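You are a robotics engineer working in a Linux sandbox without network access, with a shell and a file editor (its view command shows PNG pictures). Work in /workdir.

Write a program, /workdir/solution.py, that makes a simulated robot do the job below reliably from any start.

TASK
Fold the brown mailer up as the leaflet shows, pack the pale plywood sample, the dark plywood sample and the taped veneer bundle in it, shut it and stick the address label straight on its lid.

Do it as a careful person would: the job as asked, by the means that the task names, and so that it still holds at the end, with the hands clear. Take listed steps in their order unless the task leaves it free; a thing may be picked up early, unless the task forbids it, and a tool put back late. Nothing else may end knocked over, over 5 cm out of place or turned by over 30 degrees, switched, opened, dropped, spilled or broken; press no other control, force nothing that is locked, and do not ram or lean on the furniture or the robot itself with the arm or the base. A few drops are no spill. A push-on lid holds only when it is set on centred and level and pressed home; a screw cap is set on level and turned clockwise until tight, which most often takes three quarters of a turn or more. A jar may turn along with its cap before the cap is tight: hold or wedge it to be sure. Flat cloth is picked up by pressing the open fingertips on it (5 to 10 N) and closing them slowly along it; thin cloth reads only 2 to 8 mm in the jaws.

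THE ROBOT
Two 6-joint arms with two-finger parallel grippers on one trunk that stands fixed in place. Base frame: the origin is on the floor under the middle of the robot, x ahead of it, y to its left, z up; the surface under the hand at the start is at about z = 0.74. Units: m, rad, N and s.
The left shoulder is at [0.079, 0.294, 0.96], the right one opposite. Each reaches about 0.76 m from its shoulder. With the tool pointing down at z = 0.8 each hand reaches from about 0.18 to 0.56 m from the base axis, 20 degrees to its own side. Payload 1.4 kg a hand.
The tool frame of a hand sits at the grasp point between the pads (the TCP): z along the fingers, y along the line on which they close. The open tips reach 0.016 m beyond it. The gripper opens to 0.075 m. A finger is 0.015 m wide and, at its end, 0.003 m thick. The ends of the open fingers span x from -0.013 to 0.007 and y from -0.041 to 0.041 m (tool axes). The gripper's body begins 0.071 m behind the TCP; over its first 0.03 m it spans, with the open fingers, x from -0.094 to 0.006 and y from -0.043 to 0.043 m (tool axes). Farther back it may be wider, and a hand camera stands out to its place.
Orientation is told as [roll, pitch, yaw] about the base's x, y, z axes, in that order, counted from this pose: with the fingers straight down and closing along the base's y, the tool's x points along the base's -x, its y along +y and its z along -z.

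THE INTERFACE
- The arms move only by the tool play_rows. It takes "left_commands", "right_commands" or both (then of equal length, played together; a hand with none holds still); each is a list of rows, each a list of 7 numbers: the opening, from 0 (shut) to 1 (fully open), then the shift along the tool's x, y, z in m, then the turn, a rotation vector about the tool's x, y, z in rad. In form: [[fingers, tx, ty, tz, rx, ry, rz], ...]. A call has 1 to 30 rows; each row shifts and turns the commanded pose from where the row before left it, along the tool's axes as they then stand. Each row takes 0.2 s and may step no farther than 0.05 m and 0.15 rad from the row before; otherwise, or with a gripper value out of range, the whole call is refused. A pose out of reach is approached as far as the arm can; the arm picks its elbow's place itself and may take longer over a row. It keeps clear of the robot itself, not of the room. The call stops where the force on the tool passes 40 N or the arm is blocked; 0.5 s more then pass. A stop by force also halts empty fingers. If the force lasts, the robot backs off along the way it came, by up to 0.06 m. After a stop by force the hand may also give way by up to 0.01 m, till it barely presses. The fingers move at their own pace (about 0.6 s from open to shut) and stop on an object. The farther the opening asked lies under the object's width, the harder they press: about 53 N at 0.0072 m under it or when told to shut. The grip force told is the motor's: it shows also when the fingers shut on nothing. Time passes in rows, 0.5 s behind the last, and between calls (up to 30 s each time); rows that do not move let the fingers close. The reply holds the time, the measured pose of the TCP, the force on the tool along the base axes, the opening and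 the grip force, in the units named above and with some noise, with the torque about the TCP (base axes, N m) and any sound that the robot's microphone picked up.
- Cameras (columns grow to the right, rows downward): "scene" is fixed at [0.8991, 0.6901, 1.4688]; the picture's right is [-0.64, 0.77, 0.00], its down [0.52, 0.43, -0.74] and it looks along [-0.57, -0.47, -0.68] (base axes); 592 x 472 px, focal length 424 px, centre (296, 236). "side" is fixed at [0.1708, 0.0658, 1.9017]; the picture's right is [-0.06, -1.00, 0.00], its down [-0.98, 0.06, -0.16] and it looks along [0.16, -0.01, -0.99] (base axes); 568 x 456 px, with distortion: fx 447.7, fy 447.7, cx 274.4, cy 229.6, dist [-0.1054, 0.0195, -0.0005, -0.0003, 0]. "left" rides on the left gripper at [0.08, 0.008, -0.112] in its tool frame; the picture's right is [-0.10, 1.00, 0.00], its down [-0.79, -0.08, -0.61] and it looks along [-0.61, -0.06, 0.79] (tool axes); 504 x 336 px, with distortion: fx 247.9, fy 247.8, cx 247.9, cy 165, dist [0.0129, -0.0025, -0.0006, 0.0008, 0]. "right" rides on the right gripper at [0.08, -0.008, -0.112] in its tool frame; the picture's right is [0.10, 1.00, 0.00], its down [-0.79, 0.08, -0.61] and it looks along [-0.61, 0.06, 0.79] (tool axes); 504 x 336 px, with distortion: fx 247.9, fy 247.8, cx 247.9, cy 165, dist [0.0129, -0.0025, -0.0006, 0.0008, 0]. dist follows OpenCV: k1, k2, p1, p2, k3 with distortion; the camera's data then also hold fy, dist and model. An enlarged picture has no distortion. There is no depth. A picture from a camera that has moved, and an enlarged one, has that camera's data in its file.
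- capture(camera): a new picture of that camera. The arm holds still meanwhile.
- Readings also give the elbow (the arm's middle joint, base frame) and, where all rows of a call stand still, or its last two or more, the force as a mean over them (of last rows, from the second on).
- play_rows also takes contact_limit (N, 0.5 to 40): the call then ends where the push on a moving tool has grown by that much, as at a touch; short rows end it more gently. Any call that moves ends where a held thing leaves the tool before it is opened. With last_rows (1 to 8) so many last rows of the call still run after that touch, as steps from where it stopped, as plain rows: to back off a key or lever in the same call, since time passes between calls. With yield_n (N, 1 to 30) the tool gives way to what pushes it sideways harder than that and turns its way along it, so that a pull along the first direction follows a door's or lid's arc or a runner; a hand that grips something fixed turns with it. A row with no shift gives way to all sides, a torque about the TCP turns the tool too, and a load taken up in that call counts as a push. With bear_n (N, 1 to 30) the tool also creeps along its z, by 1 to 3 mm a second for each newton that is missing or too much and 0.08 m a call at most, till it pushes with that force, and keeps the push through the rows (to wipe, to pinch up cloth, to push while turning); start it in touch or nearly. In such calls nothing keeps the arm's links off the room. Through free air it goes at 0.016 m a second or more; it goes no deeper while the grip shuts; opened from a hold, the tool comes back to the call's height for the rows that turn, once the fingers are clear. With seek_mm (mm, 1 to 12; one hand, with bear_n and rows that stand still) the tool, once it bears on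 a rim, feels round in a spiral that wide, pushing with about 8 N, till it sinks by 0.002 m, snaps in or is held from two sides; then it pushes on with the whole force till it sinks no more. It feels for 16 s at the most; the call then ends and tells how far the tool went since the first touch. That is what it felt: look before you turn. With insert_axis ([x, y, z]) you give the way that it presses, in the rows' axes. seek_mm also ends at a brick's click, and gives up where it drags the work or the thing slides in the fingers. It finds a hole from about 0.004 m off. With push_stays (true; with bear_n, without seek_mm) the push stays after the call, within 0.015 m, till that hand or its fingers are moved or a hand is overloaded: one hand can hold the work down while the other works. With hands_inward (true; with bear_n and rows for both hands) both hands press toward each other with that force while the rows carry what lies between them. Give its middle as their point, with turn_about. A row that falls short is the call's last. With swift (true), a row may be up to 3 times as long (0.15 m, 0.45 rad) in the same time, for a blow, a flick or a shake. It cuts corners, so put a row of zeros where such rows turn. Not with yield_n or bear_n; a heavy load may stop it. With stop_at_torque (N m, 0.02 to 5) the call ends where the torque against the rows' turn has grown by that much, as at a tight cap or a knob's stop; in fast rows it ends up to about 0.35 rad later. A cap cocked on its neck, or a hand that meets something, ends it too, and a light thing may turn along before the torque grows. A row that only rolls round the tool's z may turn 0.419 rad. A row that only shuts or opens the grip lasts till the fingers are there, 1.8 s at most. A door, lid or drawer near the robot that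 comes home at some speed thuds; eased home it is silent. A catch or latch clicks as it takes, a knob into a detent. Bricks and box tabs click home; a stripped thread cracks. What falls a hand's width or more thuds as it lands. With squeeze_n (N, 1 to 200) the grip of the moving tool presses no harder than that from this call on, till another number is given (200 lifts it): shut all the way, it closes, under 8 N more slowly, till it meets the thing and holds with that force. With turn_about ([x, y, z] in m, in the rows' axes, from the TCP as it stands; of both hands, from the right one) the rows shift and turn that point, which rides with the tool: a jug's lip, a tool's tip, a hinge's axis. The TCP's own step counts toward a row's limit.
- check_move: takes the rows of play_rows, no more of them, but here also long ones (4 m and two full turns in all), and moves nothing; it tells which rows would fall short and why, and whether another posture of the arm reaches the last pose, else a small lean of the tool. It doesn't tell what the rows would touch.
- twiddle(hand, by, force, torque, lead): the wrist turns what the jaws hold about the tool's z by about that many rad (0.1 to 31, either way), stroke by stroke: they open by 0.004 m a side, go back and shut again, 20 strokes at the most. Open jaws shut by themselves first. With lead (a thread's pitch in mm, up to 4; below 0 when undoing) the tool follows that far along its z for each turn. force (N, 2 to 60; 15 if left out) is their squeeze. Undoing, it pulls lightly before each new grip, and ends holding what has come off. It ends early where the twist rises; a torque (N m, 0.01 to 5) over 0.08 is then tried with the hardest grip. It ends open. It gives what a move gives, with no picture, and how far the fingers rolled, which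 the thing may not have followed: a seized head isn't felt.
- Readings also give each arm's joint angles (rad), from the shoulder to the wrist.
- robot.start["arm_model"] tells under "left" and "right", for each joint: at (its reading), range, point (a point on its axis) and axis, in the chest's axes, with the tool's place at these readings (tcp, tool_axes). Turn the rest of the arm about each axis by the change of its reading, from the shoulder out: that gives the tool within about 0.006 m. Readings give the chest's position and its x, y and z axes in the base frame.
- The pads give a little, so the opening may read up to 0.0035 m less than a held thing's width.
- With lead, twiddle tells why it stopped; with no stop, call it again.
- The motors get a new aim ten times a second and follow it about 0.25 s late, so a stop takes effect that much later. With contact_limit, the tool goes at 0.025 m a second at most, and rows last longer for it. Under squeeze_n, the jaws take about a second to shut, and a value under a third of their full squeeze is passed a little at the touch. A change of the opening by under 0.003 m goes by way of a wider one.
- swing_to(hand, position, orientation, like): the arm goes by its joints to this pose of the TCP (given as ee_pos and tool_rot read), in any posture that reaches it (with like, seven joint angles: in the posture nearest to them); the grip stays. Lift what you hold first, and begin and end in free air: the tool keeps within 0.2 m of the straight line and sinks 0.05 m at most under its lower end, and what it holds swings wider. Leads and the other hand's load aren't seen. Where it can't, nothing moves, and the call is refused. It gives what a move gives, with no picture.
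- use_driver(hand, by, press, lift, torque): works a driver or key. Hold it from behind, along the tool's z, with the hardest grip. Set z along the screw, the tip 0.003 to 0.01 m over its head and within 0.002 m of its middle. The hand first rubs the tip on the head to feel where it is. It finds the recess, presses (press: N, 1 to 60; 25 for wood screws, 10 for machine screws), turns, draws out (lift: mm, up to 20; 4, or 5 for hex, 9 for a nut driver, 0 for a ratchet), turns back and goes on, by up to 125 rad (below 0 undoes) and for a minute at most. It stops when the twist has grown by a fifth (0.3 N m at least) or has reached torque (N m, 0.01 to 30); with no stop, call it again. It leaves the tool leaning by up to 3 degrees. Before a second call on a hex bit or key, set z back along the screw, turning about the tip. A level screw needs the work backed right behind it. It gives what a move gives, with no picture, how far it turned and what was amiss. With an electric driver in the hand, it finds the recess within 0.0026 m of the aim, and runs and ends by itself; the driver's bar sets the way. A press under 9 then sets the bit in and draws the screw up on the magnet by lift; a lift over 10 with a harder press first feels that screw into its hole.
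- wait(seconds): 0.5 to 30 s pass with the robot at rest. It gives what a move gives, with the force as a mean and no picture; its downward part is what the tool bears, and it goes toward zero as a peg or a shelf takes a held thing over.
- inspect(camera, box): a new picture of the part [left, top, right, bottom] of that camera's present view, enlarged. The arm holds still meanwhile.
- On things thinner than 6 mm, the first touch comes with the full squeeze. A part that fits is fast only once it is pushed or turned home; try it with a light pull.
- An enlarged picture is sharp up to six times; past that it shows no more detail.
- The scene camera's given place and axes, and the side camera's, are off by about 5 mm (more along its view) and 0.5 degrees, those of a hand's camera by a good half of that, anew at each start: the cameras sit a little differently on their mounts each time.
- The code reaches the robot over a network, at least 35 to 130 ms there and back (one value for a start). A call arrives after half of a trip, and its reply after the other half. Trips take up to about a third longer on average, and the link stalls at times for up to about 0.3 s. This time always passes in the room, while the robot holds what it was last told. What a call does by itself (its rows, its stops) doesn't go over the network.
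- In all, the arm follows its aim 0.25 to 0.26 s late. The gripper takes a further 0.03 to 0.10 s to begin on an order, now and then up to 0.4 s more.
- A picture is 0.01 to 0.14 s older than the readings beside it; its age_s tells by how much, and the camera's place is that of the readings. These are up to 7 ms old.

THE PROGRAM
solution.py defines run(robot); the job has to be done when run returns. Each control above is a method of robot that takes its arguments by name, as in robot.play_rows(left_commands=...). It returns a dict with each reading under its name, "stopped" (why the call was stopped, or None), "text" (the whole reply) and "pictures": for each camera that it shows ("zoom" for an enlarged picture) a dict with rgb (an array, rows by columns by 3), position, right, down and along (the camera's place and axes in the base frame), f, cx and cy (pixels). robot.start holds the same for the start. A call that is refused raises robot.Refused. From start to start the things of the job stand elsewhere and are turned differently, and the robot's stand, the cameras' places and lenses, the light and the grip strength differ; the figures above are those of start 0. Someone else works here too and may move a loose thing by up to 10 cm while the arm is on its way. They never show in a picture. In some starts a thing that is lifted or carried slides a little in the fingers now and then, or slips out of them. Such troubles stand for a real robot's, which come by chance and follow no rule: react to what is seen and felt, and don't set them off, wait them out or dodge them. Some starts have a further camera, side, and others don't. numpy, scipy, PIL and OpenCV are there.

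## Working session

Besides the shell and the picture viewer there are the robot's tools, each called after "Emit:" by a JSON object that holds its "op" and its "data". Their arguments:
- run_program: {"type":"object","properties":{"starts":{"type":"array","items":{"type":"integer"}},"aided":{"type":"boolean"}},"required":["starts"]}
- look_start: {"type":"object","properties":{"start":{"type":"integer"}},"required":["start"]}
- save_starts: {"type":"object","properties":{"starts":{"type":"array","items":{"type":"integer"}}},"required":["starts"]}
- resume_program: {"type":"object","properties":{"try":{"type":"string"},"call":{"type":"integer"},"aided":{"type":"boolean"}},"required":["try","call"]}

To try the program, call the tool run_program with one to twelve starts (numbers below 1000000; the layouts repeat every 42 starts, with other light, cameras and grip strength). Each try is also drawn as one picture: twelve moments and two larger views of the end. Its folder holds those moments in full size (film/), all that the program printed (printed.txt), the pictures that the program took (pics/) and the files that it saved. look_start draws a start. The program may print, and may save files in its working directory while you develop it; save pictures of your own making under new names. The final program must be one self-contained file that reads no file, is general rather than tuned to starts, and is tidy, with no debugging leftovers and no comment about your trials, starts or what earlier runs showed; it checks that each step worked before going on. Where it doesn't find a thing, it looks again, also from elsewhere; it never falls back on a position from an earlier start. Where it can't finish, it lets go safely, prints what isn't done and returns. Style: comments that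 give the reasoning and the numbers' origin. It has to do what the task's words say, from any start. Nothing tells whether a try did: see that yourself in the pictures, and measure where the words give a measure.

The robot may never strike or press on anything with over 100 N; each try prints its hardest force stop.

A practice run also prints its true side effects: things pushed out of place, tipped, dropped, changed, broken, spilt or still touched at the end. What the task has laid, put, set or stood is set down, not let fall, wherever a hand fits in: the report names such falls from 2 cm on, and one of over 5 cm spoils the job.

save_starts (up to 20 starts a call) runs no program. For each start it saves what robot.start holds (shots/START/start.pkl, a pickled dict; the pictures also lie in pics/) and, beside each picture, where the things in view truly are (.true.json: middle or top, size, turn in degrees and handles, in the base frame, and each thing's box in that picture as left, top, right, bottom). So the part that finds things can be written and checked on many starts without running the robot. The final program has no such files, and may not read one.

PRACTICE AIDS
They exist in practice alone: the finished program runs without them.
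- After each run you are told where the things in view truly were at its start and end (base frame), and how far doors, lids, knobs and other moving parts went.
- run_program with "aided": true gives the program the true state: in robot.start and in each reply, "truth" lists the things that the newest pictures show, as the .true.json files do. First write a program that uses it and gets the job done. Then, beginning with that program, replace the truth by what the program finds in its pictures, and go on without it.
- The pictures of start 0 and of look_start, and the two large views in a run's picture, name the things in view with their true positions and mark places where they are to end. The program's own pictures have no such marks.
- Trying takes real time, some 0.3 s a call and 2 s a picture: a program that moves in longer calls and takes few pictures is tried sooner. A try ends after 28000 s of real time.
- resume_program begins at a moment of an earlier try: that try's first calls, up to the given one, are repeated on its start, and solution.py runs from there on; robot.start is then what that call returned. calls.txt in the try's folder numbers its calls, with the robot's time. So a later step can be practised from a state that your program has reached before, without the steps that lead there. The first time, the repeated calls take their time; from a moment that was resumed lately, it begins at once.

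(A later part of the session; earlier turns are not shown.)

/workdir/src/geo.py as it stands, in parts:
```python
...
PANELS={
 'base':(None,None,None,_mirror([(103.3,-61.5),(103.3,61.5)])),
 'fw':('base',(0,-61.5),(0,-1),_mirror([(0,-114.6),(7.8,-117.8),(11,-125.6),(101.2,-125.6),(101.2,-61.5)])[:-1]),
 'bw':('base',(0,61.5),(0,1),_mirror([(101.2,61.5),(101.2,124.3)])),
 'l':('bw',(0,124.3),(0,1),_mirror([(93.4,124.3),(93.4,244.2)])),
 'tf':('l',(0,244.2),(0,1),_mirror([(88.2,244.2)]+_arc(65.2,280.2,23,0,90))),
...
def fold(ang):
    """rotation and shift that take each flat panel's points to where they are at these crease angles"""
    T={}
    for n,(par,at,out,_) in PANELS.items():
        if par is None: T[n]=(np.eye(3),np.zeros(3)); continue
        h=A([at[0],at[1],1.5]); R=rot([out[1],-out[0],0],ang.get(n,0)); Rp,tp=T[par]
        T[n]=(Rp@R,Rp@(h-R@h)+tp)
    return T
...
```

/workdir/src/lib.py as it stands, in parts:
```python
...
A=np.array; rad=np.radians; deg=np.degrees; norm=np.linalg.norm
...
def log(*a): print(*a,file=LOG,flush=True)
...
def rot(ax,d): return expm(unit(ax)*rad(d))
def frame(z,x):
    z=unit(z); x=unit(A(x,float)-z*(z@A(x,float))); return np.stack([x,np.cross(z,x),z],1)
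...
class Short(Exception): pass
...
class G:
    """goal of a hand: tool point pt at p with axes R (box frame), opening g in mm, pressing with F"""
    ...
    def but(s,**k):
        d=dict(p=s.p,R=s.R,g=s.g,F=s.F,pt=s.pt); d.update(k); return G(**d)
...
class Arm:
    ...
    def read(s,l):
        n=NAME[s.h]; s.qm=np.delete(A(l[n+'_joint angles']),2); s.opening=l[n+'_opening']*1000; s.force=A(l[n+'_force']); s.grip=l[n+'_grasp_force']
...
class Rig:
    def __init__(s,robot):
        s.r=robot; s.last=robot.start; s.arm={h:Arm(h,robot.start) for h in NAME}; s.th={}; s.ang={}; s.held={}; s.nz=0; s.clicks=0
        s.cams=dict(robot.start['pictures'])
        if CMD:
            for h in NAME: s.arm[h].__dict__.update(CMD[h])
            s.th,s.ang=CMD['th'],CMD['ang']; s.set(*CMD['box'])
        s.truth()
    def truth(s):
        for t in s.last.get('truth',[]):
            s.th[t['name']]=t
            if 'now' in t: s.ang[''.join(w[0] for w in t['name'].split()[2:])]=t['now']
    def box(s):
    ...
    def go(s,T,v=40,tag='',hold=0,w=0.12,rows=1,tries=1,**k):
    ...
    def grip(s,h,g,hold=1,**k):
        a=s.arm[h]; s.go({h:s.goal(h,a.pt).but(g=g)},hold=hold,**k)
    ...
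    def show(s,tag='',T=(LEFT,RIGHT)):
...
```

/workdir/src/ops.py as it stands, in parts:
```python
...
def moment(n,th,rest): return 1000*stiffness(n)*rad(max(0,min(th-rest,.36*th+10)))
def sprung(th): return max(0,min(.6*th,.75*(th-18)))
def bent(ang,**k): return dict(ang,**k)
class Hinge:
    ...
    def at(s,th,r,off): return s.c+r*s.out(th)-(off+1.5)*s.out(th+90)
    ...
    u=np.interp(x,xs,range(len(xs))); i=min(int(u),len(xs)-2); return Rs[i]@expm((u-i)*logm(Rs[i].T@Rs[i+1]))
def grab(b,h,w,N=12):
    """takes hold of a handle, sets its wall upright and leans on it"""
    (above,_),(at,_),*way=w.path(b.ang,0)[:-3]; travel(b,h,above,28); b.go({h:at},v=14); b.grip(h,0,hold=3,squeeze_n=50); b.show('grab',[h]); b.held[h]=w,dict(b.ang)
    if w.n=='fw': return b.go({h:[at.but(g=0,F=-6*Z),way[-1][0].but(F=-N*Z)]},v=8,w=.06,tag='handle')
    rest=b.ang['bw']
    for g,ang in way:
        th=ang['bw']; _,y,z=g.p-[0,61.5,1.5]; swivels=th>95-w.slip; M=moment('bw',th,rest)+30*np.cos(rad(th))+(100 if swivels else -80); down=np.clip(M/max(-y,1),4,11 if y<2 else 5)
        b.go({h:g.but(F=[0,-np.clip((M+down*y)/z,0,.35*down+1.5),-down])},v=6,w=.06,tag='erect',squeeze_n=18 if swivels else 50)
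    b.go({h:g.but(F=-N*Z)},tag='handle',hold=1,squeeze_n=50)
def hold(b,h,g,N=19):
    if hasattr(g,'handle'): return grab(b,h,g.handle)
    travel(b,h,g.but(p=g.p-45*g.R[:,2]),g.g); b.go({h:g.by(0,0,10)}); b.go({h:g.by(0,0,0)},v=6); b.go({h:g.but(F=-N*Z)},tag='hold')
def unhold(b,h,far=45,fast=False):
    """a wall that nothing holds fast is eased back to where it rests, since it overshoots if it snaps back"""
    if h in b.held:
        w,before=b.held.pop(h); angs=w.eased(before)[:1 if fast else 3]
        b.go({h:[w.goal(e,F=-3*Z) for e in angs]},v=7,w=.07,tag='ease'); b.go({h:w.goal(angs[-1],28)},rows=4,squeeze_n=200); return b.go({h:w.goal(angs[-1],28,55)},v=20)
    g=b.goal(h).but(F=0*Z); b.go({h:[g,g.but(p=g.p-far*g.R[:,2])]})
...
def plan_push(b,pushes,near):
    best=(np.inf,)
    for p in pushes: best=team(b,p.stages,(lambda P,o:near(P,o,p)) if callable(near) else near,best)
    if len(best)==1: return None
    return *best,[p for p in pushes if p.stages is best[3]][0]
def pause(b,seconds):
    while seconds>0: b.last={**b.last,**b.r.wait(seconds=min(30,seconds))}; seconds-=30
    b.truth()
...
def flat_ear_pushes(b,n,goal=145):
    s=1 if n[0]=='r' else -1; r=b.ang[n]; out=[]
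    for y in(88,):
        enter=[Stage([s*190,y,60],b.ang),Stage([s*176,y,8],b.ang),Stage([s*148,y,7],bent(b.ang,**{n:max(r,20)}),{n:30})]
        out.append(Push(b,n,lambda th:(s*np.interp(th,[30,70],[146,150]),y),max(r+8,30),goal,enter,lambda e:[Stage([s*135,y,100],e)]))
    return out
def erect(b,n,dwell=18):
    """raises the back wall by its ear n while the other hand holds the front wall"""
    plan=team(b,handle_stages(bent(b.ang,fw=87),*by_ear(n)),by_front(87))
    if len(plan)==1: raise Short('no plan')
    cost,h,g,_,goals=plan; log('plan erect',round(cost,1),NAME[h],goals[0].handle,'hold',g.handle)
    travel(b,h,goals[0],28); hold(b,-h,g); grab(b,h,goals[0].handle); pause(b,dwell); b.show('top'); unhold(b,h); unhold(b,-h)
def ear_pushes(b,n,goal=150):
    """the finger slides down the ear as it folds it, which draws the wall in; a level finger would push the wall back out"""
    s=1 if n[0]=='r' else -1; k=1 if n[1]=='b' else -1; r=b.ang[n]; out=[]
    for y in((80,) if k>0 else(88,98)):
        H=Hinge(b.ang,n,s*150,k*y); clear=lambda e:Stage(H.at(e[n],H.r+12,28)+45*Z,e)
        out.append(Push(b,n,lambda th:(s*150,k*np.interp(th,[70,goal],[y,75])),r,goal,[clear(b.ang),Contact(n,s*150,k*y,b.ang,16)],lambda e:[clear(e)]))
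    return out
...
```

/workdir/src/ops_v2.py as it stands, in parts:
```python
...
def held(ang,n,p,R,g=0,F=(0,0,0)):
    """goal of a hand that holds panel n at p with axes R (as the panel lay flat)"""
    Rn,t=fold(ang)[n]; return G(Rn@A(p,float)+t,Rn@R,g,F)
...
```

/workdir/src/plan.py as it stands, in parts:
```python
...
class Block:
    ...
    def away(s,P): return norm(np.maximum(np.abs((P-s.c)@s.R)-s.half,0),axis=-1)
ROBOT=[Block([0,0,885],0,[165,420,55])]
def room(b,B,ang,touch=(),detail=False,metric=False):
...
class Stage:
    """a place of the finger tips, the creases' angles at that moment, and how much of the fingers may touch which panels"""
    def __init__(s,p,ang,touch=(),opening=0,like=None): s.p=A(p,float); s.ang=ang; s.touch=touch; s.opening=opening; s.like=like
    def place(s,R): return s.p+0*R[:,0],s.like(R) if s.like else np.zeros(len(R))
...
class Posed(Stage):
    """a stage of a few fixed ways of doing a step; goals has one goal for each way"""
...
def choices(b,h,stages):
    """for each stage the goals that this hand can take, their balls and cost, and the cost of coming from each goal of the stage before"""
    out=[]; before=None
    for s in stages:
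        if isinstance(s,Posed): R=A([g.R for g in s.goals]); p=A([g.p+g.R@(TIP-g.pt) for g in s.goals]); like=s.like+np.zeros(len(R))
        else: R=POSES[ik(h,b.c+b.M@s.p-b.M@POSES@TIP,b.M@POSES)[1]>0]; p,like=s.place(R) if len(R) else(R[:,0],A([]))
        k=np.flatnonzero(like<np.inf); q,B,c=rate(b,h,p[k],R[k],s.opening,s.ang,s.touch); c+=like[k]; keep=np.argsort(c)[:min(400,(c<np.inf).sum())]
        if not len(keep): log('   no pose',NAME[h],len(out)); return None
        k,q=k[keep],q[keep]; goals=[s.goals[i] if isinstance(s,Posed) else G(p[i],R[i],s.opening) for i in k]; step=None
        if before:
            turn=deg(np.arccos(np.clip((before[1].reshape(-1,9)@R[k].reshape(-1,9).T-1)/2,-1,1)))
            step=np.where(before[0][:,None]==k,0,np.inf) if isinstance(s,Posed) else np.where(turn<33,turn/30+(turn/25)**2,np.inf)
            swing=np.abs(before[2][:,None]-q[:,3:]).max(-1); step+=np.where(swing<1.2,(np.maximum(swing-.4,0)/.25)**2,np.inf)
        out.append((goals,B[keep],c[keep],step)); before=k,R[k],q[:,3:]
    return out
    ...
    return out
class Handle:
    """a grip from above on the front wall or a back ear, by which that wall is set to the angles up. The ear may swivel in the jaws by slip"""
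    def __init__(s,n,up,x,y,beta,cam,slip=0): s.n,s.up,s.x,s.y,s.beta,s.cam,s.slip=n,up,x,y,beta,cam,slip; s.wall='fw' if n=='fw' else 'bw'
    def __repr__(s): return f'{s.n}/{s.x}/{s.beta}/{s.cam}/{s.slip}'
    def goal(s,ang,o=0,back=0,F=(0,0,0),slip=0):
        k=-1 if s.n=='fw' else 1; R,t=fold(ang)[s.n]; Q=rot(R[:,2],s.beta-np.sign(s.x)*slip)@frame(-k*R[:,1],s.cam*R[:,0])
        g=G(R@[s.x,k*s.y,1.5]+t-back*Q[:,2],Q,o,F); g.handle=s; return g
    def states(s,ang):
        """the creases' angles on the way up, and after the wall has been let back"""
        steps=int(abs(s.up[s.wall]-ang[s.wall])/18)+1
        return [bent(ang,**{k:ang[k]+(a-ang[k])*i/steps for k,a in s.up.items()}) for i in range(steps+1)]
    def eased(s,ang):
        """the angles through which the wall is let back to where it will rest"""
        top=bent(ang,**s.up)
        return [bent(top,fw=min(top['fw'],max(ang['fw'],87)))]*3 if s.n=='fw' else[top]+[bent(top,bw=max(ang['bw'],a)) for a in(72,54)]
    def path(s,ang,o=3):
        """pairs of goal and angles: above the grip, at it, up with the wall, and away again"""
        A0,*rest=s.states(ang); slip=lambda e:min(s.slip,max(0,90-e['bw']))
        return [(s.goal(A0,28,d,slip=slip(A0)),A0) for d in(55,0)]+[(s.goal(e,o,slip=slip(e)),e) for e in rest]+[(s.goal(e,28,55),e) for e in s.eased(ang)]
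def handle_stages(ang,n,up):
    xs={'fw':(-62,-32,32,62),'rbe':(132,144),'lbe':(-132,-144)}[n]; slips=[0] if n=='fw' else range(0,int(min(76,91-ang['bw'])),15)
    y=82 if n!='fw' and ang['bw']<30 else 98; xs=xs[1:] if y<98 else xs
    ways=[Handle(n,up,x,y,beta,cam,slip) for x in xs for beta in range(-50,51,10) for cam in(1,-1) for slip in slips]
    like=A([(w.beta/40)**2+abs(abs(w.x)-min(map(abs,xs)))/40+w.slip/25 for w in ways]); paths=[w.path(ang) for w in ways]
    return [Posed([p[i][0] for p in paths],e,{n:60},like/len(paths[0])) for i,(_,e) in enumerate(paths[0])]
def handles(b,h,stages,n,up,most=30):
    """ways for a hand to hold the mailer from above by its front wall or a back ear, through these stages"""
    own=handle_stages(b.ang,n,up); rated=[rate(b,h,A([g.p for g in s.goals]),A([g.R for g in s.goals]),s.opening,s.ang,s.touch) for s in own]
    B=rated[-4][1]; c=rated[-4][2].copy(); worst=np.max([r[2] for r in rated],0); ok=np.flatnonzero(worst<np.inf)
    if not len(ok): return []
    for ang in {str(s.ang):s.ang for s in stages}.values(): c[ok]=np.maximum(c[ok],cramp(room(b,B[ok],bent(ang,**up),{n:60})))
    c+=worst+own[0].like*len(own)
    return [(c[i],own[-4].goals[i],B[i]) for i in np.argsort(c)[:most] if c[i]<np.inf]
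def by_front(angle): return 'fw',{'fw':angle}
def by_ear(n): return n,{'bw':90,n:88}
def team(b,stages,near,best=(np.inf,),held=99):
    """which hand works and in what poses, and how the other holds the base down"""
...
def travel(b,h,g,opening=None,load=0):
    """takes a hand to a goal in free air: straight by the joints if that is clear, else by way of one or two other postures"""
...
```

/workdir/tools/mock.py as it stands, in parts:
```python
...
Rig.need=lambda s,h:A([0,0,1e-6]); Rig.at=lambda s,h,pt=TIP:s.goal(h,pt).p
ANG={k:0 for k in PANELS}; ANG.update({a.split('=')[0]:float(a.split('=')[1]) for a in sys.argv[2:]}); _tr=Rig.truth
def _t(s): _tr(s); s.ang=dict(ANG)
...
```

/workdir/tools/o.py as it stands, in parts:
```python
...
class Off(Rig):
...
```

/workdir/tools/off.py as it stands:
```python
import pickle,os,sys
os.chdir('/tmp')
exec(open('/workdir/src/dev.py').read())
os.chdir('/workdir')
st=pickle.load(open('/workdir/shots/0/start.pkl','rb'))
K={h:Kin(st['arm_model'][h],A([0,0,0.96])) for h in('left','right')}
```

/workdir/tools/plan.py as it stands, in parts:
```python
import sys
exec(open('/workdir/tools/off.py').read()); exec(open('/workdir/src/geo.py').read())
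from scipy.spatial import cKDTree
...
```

```bash
cd /workdir; for s in 33 7 40; do echo == $s; sed -n '/^carry/,$p' runs/060_start$s/log.txt | grep -E "^(ANG|RETRY|FAIL|plan|EAR|   !!|grab|erect|handle|top|ease)" | cut -c1-190 | head -32; done; grep -E "^(ANG|RETRY|FAIL|plan|EAR|   !!)" runs/060_start26/log.txt | cut -c1-200
```

```text
== 33
ANG 186.0 {'fw': 83, 'lfe': -8, 'rfe': -8}
plan rbe 0.1 right 146.0 hold fw/-32/0/-1/0 [ 0.  -0.2 -1. ] 3
grab 196.3 L[-31 -65 37] d[0 2 -1] F[1 0 1] o2 box[0 -1 2]0/0 fw=83
handle 198.3 L[-31 -56 36] d[1 -1 -1] F[0 -3 12] o2 fw=100
top 227.3 L[-30 -55 36] d[1 0 -2] F[-1 -2 12] o2 R[62 86 32] d[0 -2 -2] F[1 -2 1] 
ease 232.5 L[-31 -64 36] d[2 -1 -1] F[3 2 3] o2 box[0 -2 2]0/0 fw=87
ANG 241.6 {'fw': 85, 'lfe': -8, 'rfe': -8, 'rbe': 87}
plan erect 6.2 right rbe/144/-40/1/60 hold fw/-32/-40/-1/0
grab 253.2 L[-32 -64 37] d[0 1 -1] F[-2 -1 0] o2 box[0 0 2]0/0 fw=85
handle 254.6 L[-32 -63 37] d[-1 2 -1] F[2 -2 12] o2 box[0 0 2]1/0 
grab 258.4 R[103 82 45] d[1 0 -1] F[0 0 2] o2 box[0 0 1]1/0 
erect 260.0 R[102 70 49] d[-1 0 0] F[-1 5 5] o2 bw=15
erect 261.6 R[102 58 51] d[0 1 1] F[0 4 10] o2 bw=30
erect 262.8 R[102 54 50] d[0 9 3] F[0 8 5] o2 box[0 -1 1]0/0 bw=32
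   !! stopped in row 3 (right hand): the arm was blocked; the commanded pose is now the measured one
erect 266.1 R[102 57 52] d[1 1 0] F[1 0 0] o2 box[0 0 3]0/1 bw=29 fw=88
   !! stopped in row 6 (right hand): the arm was blocked; the commanded pose is now the measured one
erect 271.4 R[104 56 51] d[0 1 1] F[0 0 0] o2 box[1 -1 3]-1/1 
RETRY stopped
ANG 283.0 {'fw': 85, 'lfe': -8, 'rfe': -8, 'bw': 11, 'rbe': 87}
plan erect 5.4 right rbe/144/-40/1/45 hold fw/-32/-40/-1/0
grab 294.5 L[-30 -63 38] d[2 1 0] F[-1 0 1] o2 box[1 -2 13]1/10 bw=10 fw=75
handle 295.9 L[-41 -76 19] d[-10 -12 -19] F[0 0 4] o2 box[-11 -15 3]2/1 fw=90
grab 299.9 R[96 74 48] d[-6 0 0] F[1 0 2] o2 box[-9 -17 3]1/1 bw=8
erect 301.5 R[95 59 56] d[-7 -1 7] F[0 2 13] o2 bw=23
erect 303.1 R[95 46 58] d[-7 -1 11] F[0 -1 16] o2 bw=39
erect 304.3 R[94 43 57] d[-8 8 15] F[1 3 14] o3 
erect 305.5 R[92 43 57] d[-9 18 23] F[1 0 15] o2 
erect 306.7 R[91 51 55] d[-10 33 33] F[3 1 17] o2 bw=34
handle 307.7 R[92 51 55] d[-10 33 33] F[3 0 19] o2 
top 326.3 L[-41 -77 18] d[-10 -12 -20] F[1 0 4] o2 R[92 51 55] d[-10 33 33] F[3 0 19] o2 box[-9 -17 2]1/0 
ease 329.4 R[92 67 44] d[-8 30 0] F[1 -2 1] o2 box[-10 -29 4]0/2 bw=-6 fw=95 l=4
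== 7
ANG 245.8 {'lfe': -11, 'rfe': -11, 'fw': 86}
plan rbe 2.1 right 146.0 hold fw/-32/-10/-1/0 [ 0.2 -0.2 -1. ] 3
grab 256.9 L[-33 -64 37] d[-1 0 -1] F[-1 0 2] o2 box[0 -1 2]0/0 
handle 258.9 L[-32 -56 36] d[-2 1 -1] F[-1 -2 12] o2 box[0 -1 1]0/0 fw=100
top 289.6 L[-36 -59 36] d[-5 -3 -2] F[-1 -2 11] o2 R[42 87 36] d[-10 -1 2] F[1 -3 0] rbe=80
ease 295.2 L[-38 -66 37] d[-5 -4 -1] F[-1 2 3] o2 box[-7 -3 2]1/0 fw=88
ANG 303.5 {'lfe': -11, 'rfe': -11, 'fw': 87, 'rbe': 74}
plan erect 5.5 right rbe/144/-40/1/60 hold fw/-32/-40/-1/0
grab 315.9 L[-32 -64 36] d[0 -1 -2] F[-1 -2 0] o2 box[0 -1 2]0/0 fw=86
handle 317.3 L[-32 -64 35] d[-1 0 -3] F[1 -1 12] o2 
grab 321.7 R[112 82 43] d[0 0 -1] F[1 0 1] o2 box[0 -1 1]0/0 
erect 323.5 R[110 69 49] d[0 2 0] F[-1 6 4] o2 box[1 -1 1]-1/0 bw=18 rbe=76
erect 324.9 R[109 57 49] d[1 5 0] F[0 6 6] o3 box[1 -2 1]-1/0 bw=30 rbe=79
   !! stopped in row 3 (right hand): the arm was blocked; the commanded pose is now the measured one
erect 328.3 R[105 57 52] d[1 0 0] F[1 -2 0] o3 box[0 -1 3]-1/2 rbe=82
   !! stopped in row 5 (right hand): the arm was blocked; the commanded pose is now the measured one
erect 333.4 R[106 56 52] d[1 0 0] F[2 0 0] o3 box[-1 -4 3]-1/1 bw=27 fw=89
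RETRY stopped
ANG 345.0 {'lfe': -11, 'rfe': -11, 'fw': 86, 'rbe': 80, 'bw': 9}
plan erect 4.5 right rbe/144/-40/1/45 hold fw/-32/-40/-1/0
grab 357.4 L[-31 -64 37] d[1 1 -1] F[-1 -1 1] o2 box[1 -2 10]0/8 bw=9 fw=78 rbe=80
handle 358.9 L[-38 -74 23] d[-7 -9 -15] F[0 0 5] o2 box[-6 -11 4]-1/2 bw=6 fw=88
grab 363.4 R[106 77 46] d[-5 -2 -1] F[-1 0 0] o2 box[-6 -12 4]-1/1 
erect 365.0 R[103 62 53] d[-4 -1 4] F[-1 4 14] o2 box[-6 -13 4]-1/1 bw=23
erect 366.6 R[101 48 56] d[-4 -1 8] F[1 0 15] o2 bw=39 rbe=82
erect 367.8 R[100 41 54] d[-4 5 11] F[0 1 13] o2 bw=45
erect 369.1 R[97 39 53] d[-5 14 19] F[2 -2 20] o2 box[-6 -13 3]-1/1 rbe=87
erect 370.8 R[94 48 52] d[-7 30 30] F[2 0 19] o3 bw=39 rbe=89
handle 371.8 R[95 48 53] d[-7 30 31] F[3 -3 21] o2 
top 390.4 L[-38 -74 22] d[-7 -10 -16] F[1 0 4] o2 R[95 48 53] d[-7 30 31] F[3 -3 21] o2 
ease 393.6 R[94 65 42] d[-6 28 -1] F[1 -2 2] o2 box[-7 -26 2]-1/0 bw=2 fw=92
ease 397.7 L[-38 -78 23] d[-6 -15 -15] F[0 -1 2] o2 box[-6 -18 3]-1/1 bw=10 fw=89 rbe=80
== 40
ANG 225.6 {'lfe': -6, 'fw': 84, 'rfe': -6}
plan lbe 0.3 left -146.0 hold fw/32/20/1/0 [-0.3 -0.2 -0.9] 3
grab 237.3 R[32 -65 38] d[0 1 0] F[0 0 0] o3 box[0 0 2]0/0 
handle 239.3 R[31 -55 38] d[0 3 1] F[2 -2 12] o3 fw=99
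top 271.6 L[-72 86 23] d[2 -2 -6] F[-1 0 1] R[34 -57 37] d[3 0 -1] F[1 -3 12] o3 
ease 276.9 R[35 -64 38] d[1 -2 1] F[-2 1 5] o3 box[3 -3 2]0/0 fw=88
ANG 285.9 {'lbe': 87, 'lfe': -6, 'fw': 85, 'rfe': -6}
plan erect 6.1 left lbe/-144/40/-1/60 hold fw/32/40/1/0
grab 297.7 R[32 -65 37] d[0 0 -1] F[1 0 0] o3 box[0 -1 2]0/0 fw=84
handle 299.3 R[32 -64 36] d[2 1 -1] F[-1 -1 12] o3 fw=86
grab 303.4 L[-103 79 41] d[-1 -3 -4] F[-1 -2 0] o2 
erect 305.1 L[-103 69 45] d[0 -1 -4] F[-1 5 4] o2 box[0 -1 1]0/0 bw=15
erect 306.7 L[-102 58 46] d[0 1 -4] F[0 5 6] o2 bw=30
erect 308.0 L[-104 50 46] d[-2 5 -2] F[-1 8 4] o3 box[-2 -5 1]1/0 
erect 309.2 L[-104 47 45] d[-3 13 4] F[-1 7 4] o3 box[-2 -5 1]2/0 bw=33
erect 310.4 L[-103 46 44] d[-2 21 11] F[-1 3 11] o3 
erect 311.7 L[-103 44 43] d[-1 26 20] F[-3 -1 17] o3 bw=37 lbe=89
handle 312.7 L[-103 44 43] d[-1 26 21] F[-2 0 17] o2 
top 331.3 L[-103 44 43] d[-1 26 21] F[-2 0 17] o2 R[32 -66 37] d[1 -1 -1] F[0 -1 13] o3 
ease 334.4 L[-103 68 43] d[-3 31 -1] F[-1 -1 1] o2 bw=1
ease 338.6 R[32 -66 37] d[0 -3 -1] F[1 -2 3] o3 box[-2 -5 1]1/0 bw=8 lbe=87
ANG 347.4 {'lbe': 87, 'lfe': -6, 'bw': 9, 'fw': 85, 'rfe': -6}
plan erect 5.4 left lbe/-144/40/-1/45 hold fw/32/40/1/0
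grab 359.7 R[32 -64 37] d[1 1 0] F[2 -2 0] o2 box[0 -2 10]0/8 fw=76
handle 361.2 R[40 -70 22] d[10 -5 -16] F[-2 1 7] o2 box[9 -8 1]-1/0 fw=88
grab 365.1 L[-99 73 48] d[3 -1 -1] F[0 0 3] o2 box[8 -8 1]0/0 
erect 366.7 L[-97 61 52] d[5 0 3] F[0 3 12] o2 bw=24 lbe=85
erect 368.4 L[-97 47 51] d[5 0 3] F[0 0 13] o2 bw=41
erect 370.1 L[-96 42 50] d[6 7 7] F[0 2 11] o3 bw=46
erect 371.5 L[-95 40 49] d[7 15 15] F[-1 -2 18] o3 
erect 373.2 L[-94 45 46] d[8 27 24] F[-1 -4 20] o2 bw=43 lbe=88
handle 374.2 L[-93 45 47] d[8 28 25] F[-2 -4 20] o2 
ANG 7.7 {}
plan ear fw 3.8 right (1, -1, 1, 32) 50 hold [-22.  -22.    4.5] [ 0.1 -0.2 -1. ] 56
   !! right hand out of reach, approached as far as the arm can: row 2 (row 2: the arm would meet the robot's body; short by 0.01 m and 0.035 rad)
   !! right hand out of reach, approached as far as the arm can: row 1 (row 1: the arm would meet the robot's body; short by 0.006 m and 0.035 rad)
   !! right hand out of reach, approached as far as the arm can: row 1 (row 1: the arm would meet the robot's body; short by 0.01 m and 0.035 rad)
EAR 0 43.5
   !! right hand out of reach, approached as far as the arm can: row 2 (row 2: the arm would meet the robot's body; short by 0.013 m and 0.052 rad)
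   !! right hand out of reach, approached as far as the arm can: row 1 (row 1: the arm would meet the robot's body; short by 0.009 m and 0.052 rad)
   !! right hand out of reach, approached as far as the arm can: row 1 (row 1: the arm would meet the robot's body; short by 0.008 m and 0.035 rad)
EAR 1 42.6
   !! right hand out of reach, approached as far as the arm can: row 2 (row 2: the arm would meet the robot's body; short by 0.006 m and 0.017 rad)
   !! stopped in row 2 (left hand): the force on the tool passed its limit at 40 N (the readings are from after the stop); the commanded pose is now the measured one
EAR 2 43.1
   !! right hand out of reach, approached as far as the arm can: row 2 (row 2: the arm would meet the robot's body; short by 0.006 m and 0.017 rad)
EAR 3 42.6
   !! right hand out of reach, approached as far as the arm can: row 1 (row 1: the arm would meet the robot's body; short by 0.006 m and 0.017 rad)
EAR 4 42.8
   !! right hand out of reach, approached as far as the arm can: row 2 (row 2: the arm would meet the robot's body; short by 0.008 m and 0.035 rad)
EAR 5 42.4
   !! right hand out of reach, approached as far as the arm can: row 2 (row 2: the arm would meet the robot's body; short by 0.01 m and 0.035 rad)
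   !! right hand out of reach, approached as far as the arm can: row 1 (row 1: the arm would meet the robot's body; short by 0.004 m and 0.035 rad)
   !! right hand out of reach, approached as far as the arm can: row 1 (row 1: the arm would meet the robot's body; short by 0.004 m and 0.017 rad)
EAR 6 54.1
ANG 205.4 {'fw': 25}
RETRY no plan
ANG 205.4 {'fw': 25}
RETRY no plan
ANG 205.4 {'fw': 25}
RETRY no plan
ANG 205.4 {'fw': 25}
FAIL gave up
ANG 205.4 {'fw': 25}
```

```bash
cd /workdir; export OMP_NUM_THREADS=1; python3 - <<'E'
s=open('src/plan.py').read()
a=s.index("class Handle:"); e=s.index("def handles(")
s=s[:a]+'''class Handle:
    """a grip from above on the front wall or a back ear, by which that wall is set to the angles up"""
    def __init__(s,n,up,x,y,beta,cam): s.n,s.up,s.x,s.y,s.beta,s.cam=n,up,x,y,beta,cam; s.wall='fw' if n=='fw' else 'bw'
    def __repr__(s): return f'{s.n}/{s.x},{s.y}/{s.beta}/{s.cam}'
    def goal(s,ang,o=0,back=0,F=(0,0,0)):
        k=-1 if s.n=='fw' else 1; R,t=fold(ang)[s.n]; Q=rot(R[:,2],np.sign(s.x)*s.beta)@frame(-k*R[:,1],s.cam*R[:,0])
        g=G(R@[s.x,k*s.y,1.5]+t-back*Q[:,2],Q,o,F); g.handle=s; return g
    def states(s,ang):
        """the creases' angles on the way up"""
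        steps=int(abs(s.up[s.wall]-ang[s.wall])/18)+1
        return [bent(ang,**{k:ang[k]+(a-ang[k])*i/steps for k,a in s.up.items()}) for i in range(steps+1)]
    def eased(s,ang):
        """the angles through which the wall is let back to where it will rest"""
        top=bent(ang,**s.up)
        if s.n=='fw': return [bent(top,fw=min(top['fw'],max(ang['fw'],87)))]*3
        return [bent(top,bw=a) for a in np.linspace(top['bw'],max(ang['bw'],sprung(top['bw'])),3)]
    def path(s,ang,o=3):
        """pairs of goal and angles: above the grip, at it, up with the wall, and away again"""
        A0,*rest=s.states(ang)
        return [(s.goal(A0,28,d),A0) for d in(55,0)]+[(s.goal(e,o),e) for e in rest]+[(s.goal(e,28,55),e) for e in s.eased(ang)[::2]]
def handle_stages(ang,n,up):
    if n=='fw': spots=[(x,98,abs(x)/40-.8) for x in(-62,-32,32,62)]; betas=range(-50,51,10); upright=0
    else: s=1 if n[0]=='r' else -1; spots=[(s*132,98,0),(s*142,96,.2),(s*143,83,.5)]; upright=(ang['bw']+up['bw'])/2-90; betas=range(-130,31,8)
    ways,like=zip(*[(Handle(n,up,x,y,beta,cam),k+((beta-upright)/40)**2) for x,y,k in spots for beta in betas for cam in(1,-1) if abs(beta-upright)<60]); paths=[w.path(ang) for w in ways]
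    return [Posed([p[i][0] for p in paths],e,{n:60},A(like)/len(paths[0])) for i,(_,e) in enumerate(paths[0])]
'''+s[e:]
s=s.replace("rated[-4]","rated[-3]").replace("own[-4]","own[-3]").replace("def by_ear(n): return n,{'bw':90,n:88}","def by_ear(n,angle=90): return n,{'bw':angle,n:88}")
open('src/plan.py','w').write(s)
E
cat > /tmp/t.py <<'E'
exec(open('/workdir/tools/o.py').read())
for pose in[(360,0,-90),(390,0,-90),(420,0,-90),(390,0,-102),(390,0,-78),(390,100,-90),(420,100,-90)]:
  o=''
  for rest,tops in((0,(45,55,65,75)),(24,(70,80,90)),(40,(90,))):
    o+=f' | {rest}:'
    for top in tops:
        r=''
        for n in('rbe','lbe'):
            b=Off(pose,fw=85,bw=rest,**{n:85}); p=team(b,handle_stages(bent(b.ang,fw=87),*by_ear(n,top)),by_front(87))
            r+=(f'{p[0]:.0f}' if len(p)>1 else '.')+'/'
        o+=f' {top}={r[:-1]}'
  print(pose,o,flush=True)
E
time python3 /tmp/t.py
```

```text
(360, 0, -90)  | 0: 45=3/3 55=4/4 65=9/9 75=./. | 24: 70=5/5 80=7/7 90=13/13 | 40: 90=9/9
(390, 0, -90)  | 0: 45=4/4 55=6/6 65=13/13 75=./. | 24: 70=6/6 80=9/9 90=./. | 40: 90=9/9
(420, 0, -90)  | 0: 45=5/5 55=11/11 65=./. 75=./. | 24: 70=8/8 80=12/12 90=./. | 40: 90=12/12
(390, 0, -102)  | 0: 45=2/7 55=3/13 65=4/. 75=./. | 24: 70=3/10 80=4/. 90=6/. | 40: 90=4/.
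(390, 0, -78)  | 0: 45=7/2 55=13/3 65=./4 75=./. | 24: 70=10/3 80=./4 90=./6 | 40: 90=./4
(390, 100, -90)  | 0: 45=4/4 55=8/7 65=./. 75=./. | 24: 70=5/7 80=12/11 90=./. | 40: 90=9/11
(420, 100, -90)  | 0: 45=8/5 55=./8 65=./. 75=./. | 24: 70=8/8 80=./. 90=./. | 40: 90=13/.
real	1m10.973s
user	1m10.837s
sys	0m0.080s
```

```bash
cd /workdir; export OMP_NUM_THREADS=1; cat > /tmp/t.py <<'E'
import sys
exec(open('/workdir/tools/o.py').read())
for yaw in eval(sys.argv[1]):
 for x in(380,430,470):
  o=''
  for y in(-40,40,120):
    o+=f' | y{y}:'
    for top in (60,75,90):
        b=Off((x,y,yaw),fw=85,rbe=85); p=team(b,handle_stages(bent(b.ang,fw=87),*by_ear('rbe',top)),by_front(87))
        o+=f' {p[0]:3.0f}' if len(p)>1 else '   .'
    b=Off((x,y,yaw),fw=100); p=plan_push(b,flat_ear_pushes(b,'rbe'),by_front(100)); o+=f' e{p[0]:.0f}' if p else ' e.'
  print(yaw,x,o,flush=True)
E
(python3 /tmp/t.py "(-100,-112)" > /tmp/a1 & python3 /tmp/t.py "(-124,-140)" > /tmp/a2; wait); cat /tmp/a1 /tmp/a2
```

```text
-100 380  | y-40:   4   .   . e0 | y40:   3   .   . e0 | y120:   5   .   . e0
-100 430  | y-40:   7   .   . e0 | y40:   6   .   . e0 | y120:   .   .   . e0
-100 470  | y-40:  17   .   . e0 | y40:   .   .   . e0 | y120:   .   .   . e0
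-112 380  | y-40:   2   6   . e0 | y40:   3   7   . e0 | y120:   4   .   . e0
-112 430  | y-40:   3   .   . e0 | y40:   3   .   . e0 | y120:  11   .   . e0
-112 470  | y-40:   4   .   . e1 | y40:   5   .   . e0 | y120:   .   .   . e0
-124 380  | y-40:   1   7   . e0 | y40:   2   .   . e0 | y120:   5   .   . e0
-124 430  | y-40:   3   6   . e1 | y40:   8   .   . e0 | y120:   .   .   . e0
-124 470  | y-40:   2   .   . e. | y40:  10   .   . e1 | y120:   .   .   . e0
-140 380  | y-40:   1   9   . e2 | y40:   1   9   . e2 | y120:   2  15   . e2
-140 430  | y-40:   3   .   . e2 | y40:   2   .   . e1 | y120:   2   .   . e1
-140 470  | y-40:   6   .   . e6 | y40:   3   .   . e1 | y120:   4   .   . e0
```

```bash
cd /workdir; export OMP_NUM_THREADS=1; python3 - <<'E'
s=open('src/ops.py').read()
a=s.index("def grab("); e=s.index("def hold(")
s=s[:a]+'''def grab(b,h,w,N=12):
    """takes hold of a handle, sets its wall upright and leans on it"""
    (above,_),(at,_),*way=w.path(b.ang,0)[:-2]; travel(b,h,above,28); b.go({h:at},v=14); b.grip(h,0,hold=3,squeeze_n=50); b.show('grab',[h]); b.held[h]=w,dict(b.ang)
    if w.n=='fw': return b.go({h:[at.but(g=0,F=-6*Z),way[-1][0].but(F=-N*Z)]},v=8,w=.06,tag='handle')
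    for g,ang in way:
        th=ang['bw']; _,y,z=g.p-[0,61.5,1.5]; M=moment('bw',th,b.ang['bw'])+30*np.cos(rad(th))-80; down=np.clip(M/max(-y,1),4,11 if y<2 else 5)
        b.go({h:g.but(F=[0,-np.clip((M+down*y)/z,0,.35*down+1.5),-down])},v=6,w=.06,tag='erect')
    if N: b.go({h:g.but(F=-N*Z)},tag='handle',hold=1)
'''+s[e:]
a=s.index("def erect("); e=s.index("def ear_pushes(")
s=s[:a]+'''def plan_erect(b,n):
    """the wrist can't follow the wall through a right angle, so it takes two or three strokes"""
    for stroke in(60,52,44):
        ang=bent(b.ang,fw=87,tilt=0); stages=[]; starts=[]
        while ang['bw']<47:
            top=min(90,ang['bw']+stroke); more=handle_stages(ang,*by_ear(n,top)); more[0].fresh=True; starts.append(len(stages)); stages+=more; ang=bent(ang,bw=sprung(top))
        plan=team(b,stages,by_front(87))
        if plan[0]<25: return *plan[:3],[plan[4][i] for i in starts]
    return np.inf,
def erect(b,n,dwell=14):
    """raises the back wall by its ear n while the other hand holds the front wall"""
    plan=plan_erect(b,n)
    if len(plan)==1: raise Short('no plan')
    cost,h,g,strokes=plan; log('plan erect',round(cost,1),NAME[h],[e.handle for e in strokes],'hold',g.handle); travel(b,h,strokes[0],28); hold(b,-h,g); guess=bent(b.ang,fw=87,tilt=0)
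    for e in strokes:
        b.ang=dict(guess); grab(b,h,e.handle,0); pause(b,dwell); b.show('top'); unhold(b,h); guess['bw']=sprung(e.handle.up['bw'])
    unhold(b,-h)
'''+s[e:]
open('src/ops.py','w').write(s)
s=open('src/plan.py').read()
s=s.replace("""    def __init__(s,p,ang,touch=(),opening=0,like=None): s.p""","""    fresh=False
    def __init__(s,p,ang,touch=(),opening=0,like=None): s.p""")
s=s.replace("""        if before:
            turn""","""        if s.fresh and before: step=np.zeros((len(before[0]),len(k)))
        elif before:
            turn""")
s=s.replace("ROBOT=[Block([0,0,885],0,[165,420,55])]","ROBOT=[Block([0,0,885],0,[180,420,60])]")
s=s.replace("def by_front(angle): return 'fw',{'fw':angle}","def by_front(angle): return 'fw',{'fw':angle,'tilt':0}")
open('src/plan.py','w').write(s)
s=open('src/geo.py').read()
s=s.replace("if par is None: T[n]=(np.eye(3),np.zeros(3)); continue","if par is None: R=rot(-X,ang.get('tilt',0)); h=A([0,61.5,1.5]); T[n]=R,h-R@h; continue")
open('src/geo.py','w').write(s)
s=open('src/lib.py').read()
s=s.replace("""            if 'now' in t: s.ang""","""            if t['name']=='brown mailer': s.ang['tilt']=t['tilt']*(t['tilt']>2)
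            if 'now' in t: s.ang""").replace("s.th={}; s.ang={};","s.th={}; s.ang={k:0 for k in(*PANELS,'tilt')};")
open('src/lib.py','w').write(s)
s=open('tools/o.py').read()
s=s.replace("{k:0 for k in PANELS}","{k:0 for k in(*PANELS,'tilt')}"); open('tools/o.py','w').write(s)
s=open('tools/mock.py').read()
s=s.replace("ANG={k:0 for k in PANELS}","ANG={k:0 for k in(*PANELS,'tilt')}"); open('tools/mock.py','w').write(s)
E
cat src/x12.py; sed -n '1,12p' runs/060_start37/log.txt | cut -c1-250; grep -n -B3 -A3 '!!' runs/060_start37/log.txt | head -24 | cut -c1-220
```

```text
def run(robot):
    b=Rig(robot); b.set(400,0,-90); b.ang={n:0 for n in PANELS}; b.joints({h:AWAY for h in NAME},75); shots=[]
    def snap(cam,h=None,tag=''):
        r=robot.capture(camera=cam); b.last={**b.last,**r}; b.truth(); pic=r['pictures'][cam]; v=View(pic)
        shots.append(dict(cam=cam,h=h,tag=tag,play=h and b.arm[h].play,q={k:a.q for k,a in b.arm.items()},pic={**pic,'rgb':cv2.imencode('.png',pic['rgb'])[1]})); return v
    fixed=[snap(c,tag='fixed') for c in('scene','side') if c in b.cams]; pose,score,n=find_flat(fixed); b.box(); log('POSE',pose-[*b.c[:2],b.yaw],round(score,2),n,len(fixed)); true=[*b.c[:2],b.yaw]
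    b.blocks['far']=Block([840,0,880],0,[300,900,140])
    for h in NAME:
        for p in([400,-430*h,TABLE],[520,-330*h,TABLE]):
            try: gaze(b,h,A(p),430); snap(NAME[h],h,'gaze')
            except Short as e: log('RETRY',e)
        b.joints({h:AWAY}); snap(NAME[h],h,'away')
        for q in LOOKS: b.joints({h:q}); learn(b.arm[h],snap(NAME[h],h,'look'),true)
        b.joints({h:AWAY})
    pickle.dump({h:b.arm[h].cal for h in NAME},open('cal.pkl','wb')); del b.blocks['far']; b.blocks['far']=Block([870,300,880],0,[300,300,140])
    for n,h in(('pale',LEFT),('dark',LEFT),('taped',RIGHT),('label',RIGHT)):
        try: gaze(b,h,A([*b.things[n][:2],815 if n=='label' else 758]),260); snap(NAME[h],h,n)
        except Short as e: log('RETRY',n,e)
    park(b)
    for h in NAME: snap(NAME[h],h,'watch')
    for c in('scene','side'):
        if c in b.cams: snap(c,tag='parked')
    pickle.dump(dict(shots=shots,th=b.th,cal={h:b.arm[h].cal for h in NAME}),open('shots.pkl','wb')); log('END',b.last['t'])
ANG 7.7 {}
transfer pale 0.2 left [-322.8   51.     4. ] [ 0.  0. -1.] [-461.9  -23.9    4. ]
at 13.2 L[-323 50 4] d[0 -1 0] F[0 2 0] o72 box[0 0 1]0/0 
held 15.4 L[-324 48 2] d[-1 -3 -2] F[0 -2 2] o47 R[274 -173 288] d[-1 0 0] F[1 1 1] o75 
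down 21.4 L[-463 -27 2] d[-1 -3 -2] F[1 -1 2] o47 
up 23.9 L[-465 -28 97] d[-2 -4 -1] F[0 2 -1] o58 
transfer taped 0.2 right [380.7 -93.    4. ] [ 0.  0. -1.] [500.8 -74.3   4. ]
at 30.9 R[381 -95 3] d[0 -2 -1] F[0 -1 1] o72 
held 33.2 L[-247 -149 282] d[3 -1 2] F[0 1 1] o75 R[381 -94 3] d[1 -1 -1] F[1 0 2] o48 
   !! stopped in row 4 (right hand): the held thing left the tool; the commanded pose is now the measured one
anchor 36.0 [0. 0. 0. 0. 0. 0.] [0. 0. 0. 0. 0. 0.] 
anchor 36.8 [0. 0. 0. 0. 0. 0.] [0. 0. 0. 0. 0. 0.] 
7-transfer taped 0.2 right [380.7 -93.    4. ] [ 0.  0. -1.] [500.8 -74.3   4. ]
8-at 30.9 R[381 -95 3] d[0 -2 -1] F[0 -1 1] o72 
9-held 33.2 L[-247 -149 282] d[3 -1 2] F[0 1 1] o75 R[381 -94 3] d[1 -1 -1] F[1 0 2] o48 
10:   !! stopped in row 4 (right hand): the held thing left the tool; the commanded pose is now the measured one
11-anchor 36.0 [0. 0. 0. 0. 0. 0.] [0. 0. 0. 0. 0. 0.] 
12-anchor 36.8 [0. 0. 0. 0. 0. 0.] [0. 0. 0. 0. 0. 0.] 
13- 36.8 R[382 -93 99] d[0 0 0] F[0 0 0] o40 
--
23-plan ear fw 6.5 left (-1, -1, -1, 38) 50 hold [22.  33.   4.5] [ 0.1  0.2 -1. ] 40
24-hold 61.1 R[22 32 7] d[0 -1 3] F[1 -2 22] o40 
25-shut 68.8 L[-125 -58 7] d[1 0 2] F[2 1 9] o58 
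26:   !! stopped in row 4 (left hand): the held thing left the tool; the commanded pose is now the measured one
27-anchor 71.2 [0. 0. 0. 0. 0. 0.] [ 0.1  0.   0.1 -0.1  0.   0. ] 
28-anchor 72.0 [0. 0. 0. 0. 0. 0.] [ 0.   0.  -0.1  0.   0.   0. ] 
29-tilt 72.0 L[-124 -90 10] d[0 -1 0] F[0 0 0] o50 
--
40-open 88.2 L[-125 -62 8] d[2 1 1] F[0 0 0] o62 
41-off 89.3 L[-136 -57 26] d[2 6 3] F[0 0 -1] o62 
42-shut 98.7 L[-130 -60 8] d[-4 -2 2] F[1 1 7] o55 
43:   !! stopped in row 3 (left hand): the held thing left the tool; the commanded pose is now the measured one
44-anchor 100.5 [0. 0. 0. 0. 0. 0.] [0.  0.  0.  0.1 0.  0. ] 
45-anchor 101.3 [0. 0. 0. 0. 0. 0.] [ 0.   0.1 -0.1  0.1  0.   0.1] 
46-tilt 101.3 L[-130 -88 9] d[0 0 0] F[-1 -1 0] o51 
--
```

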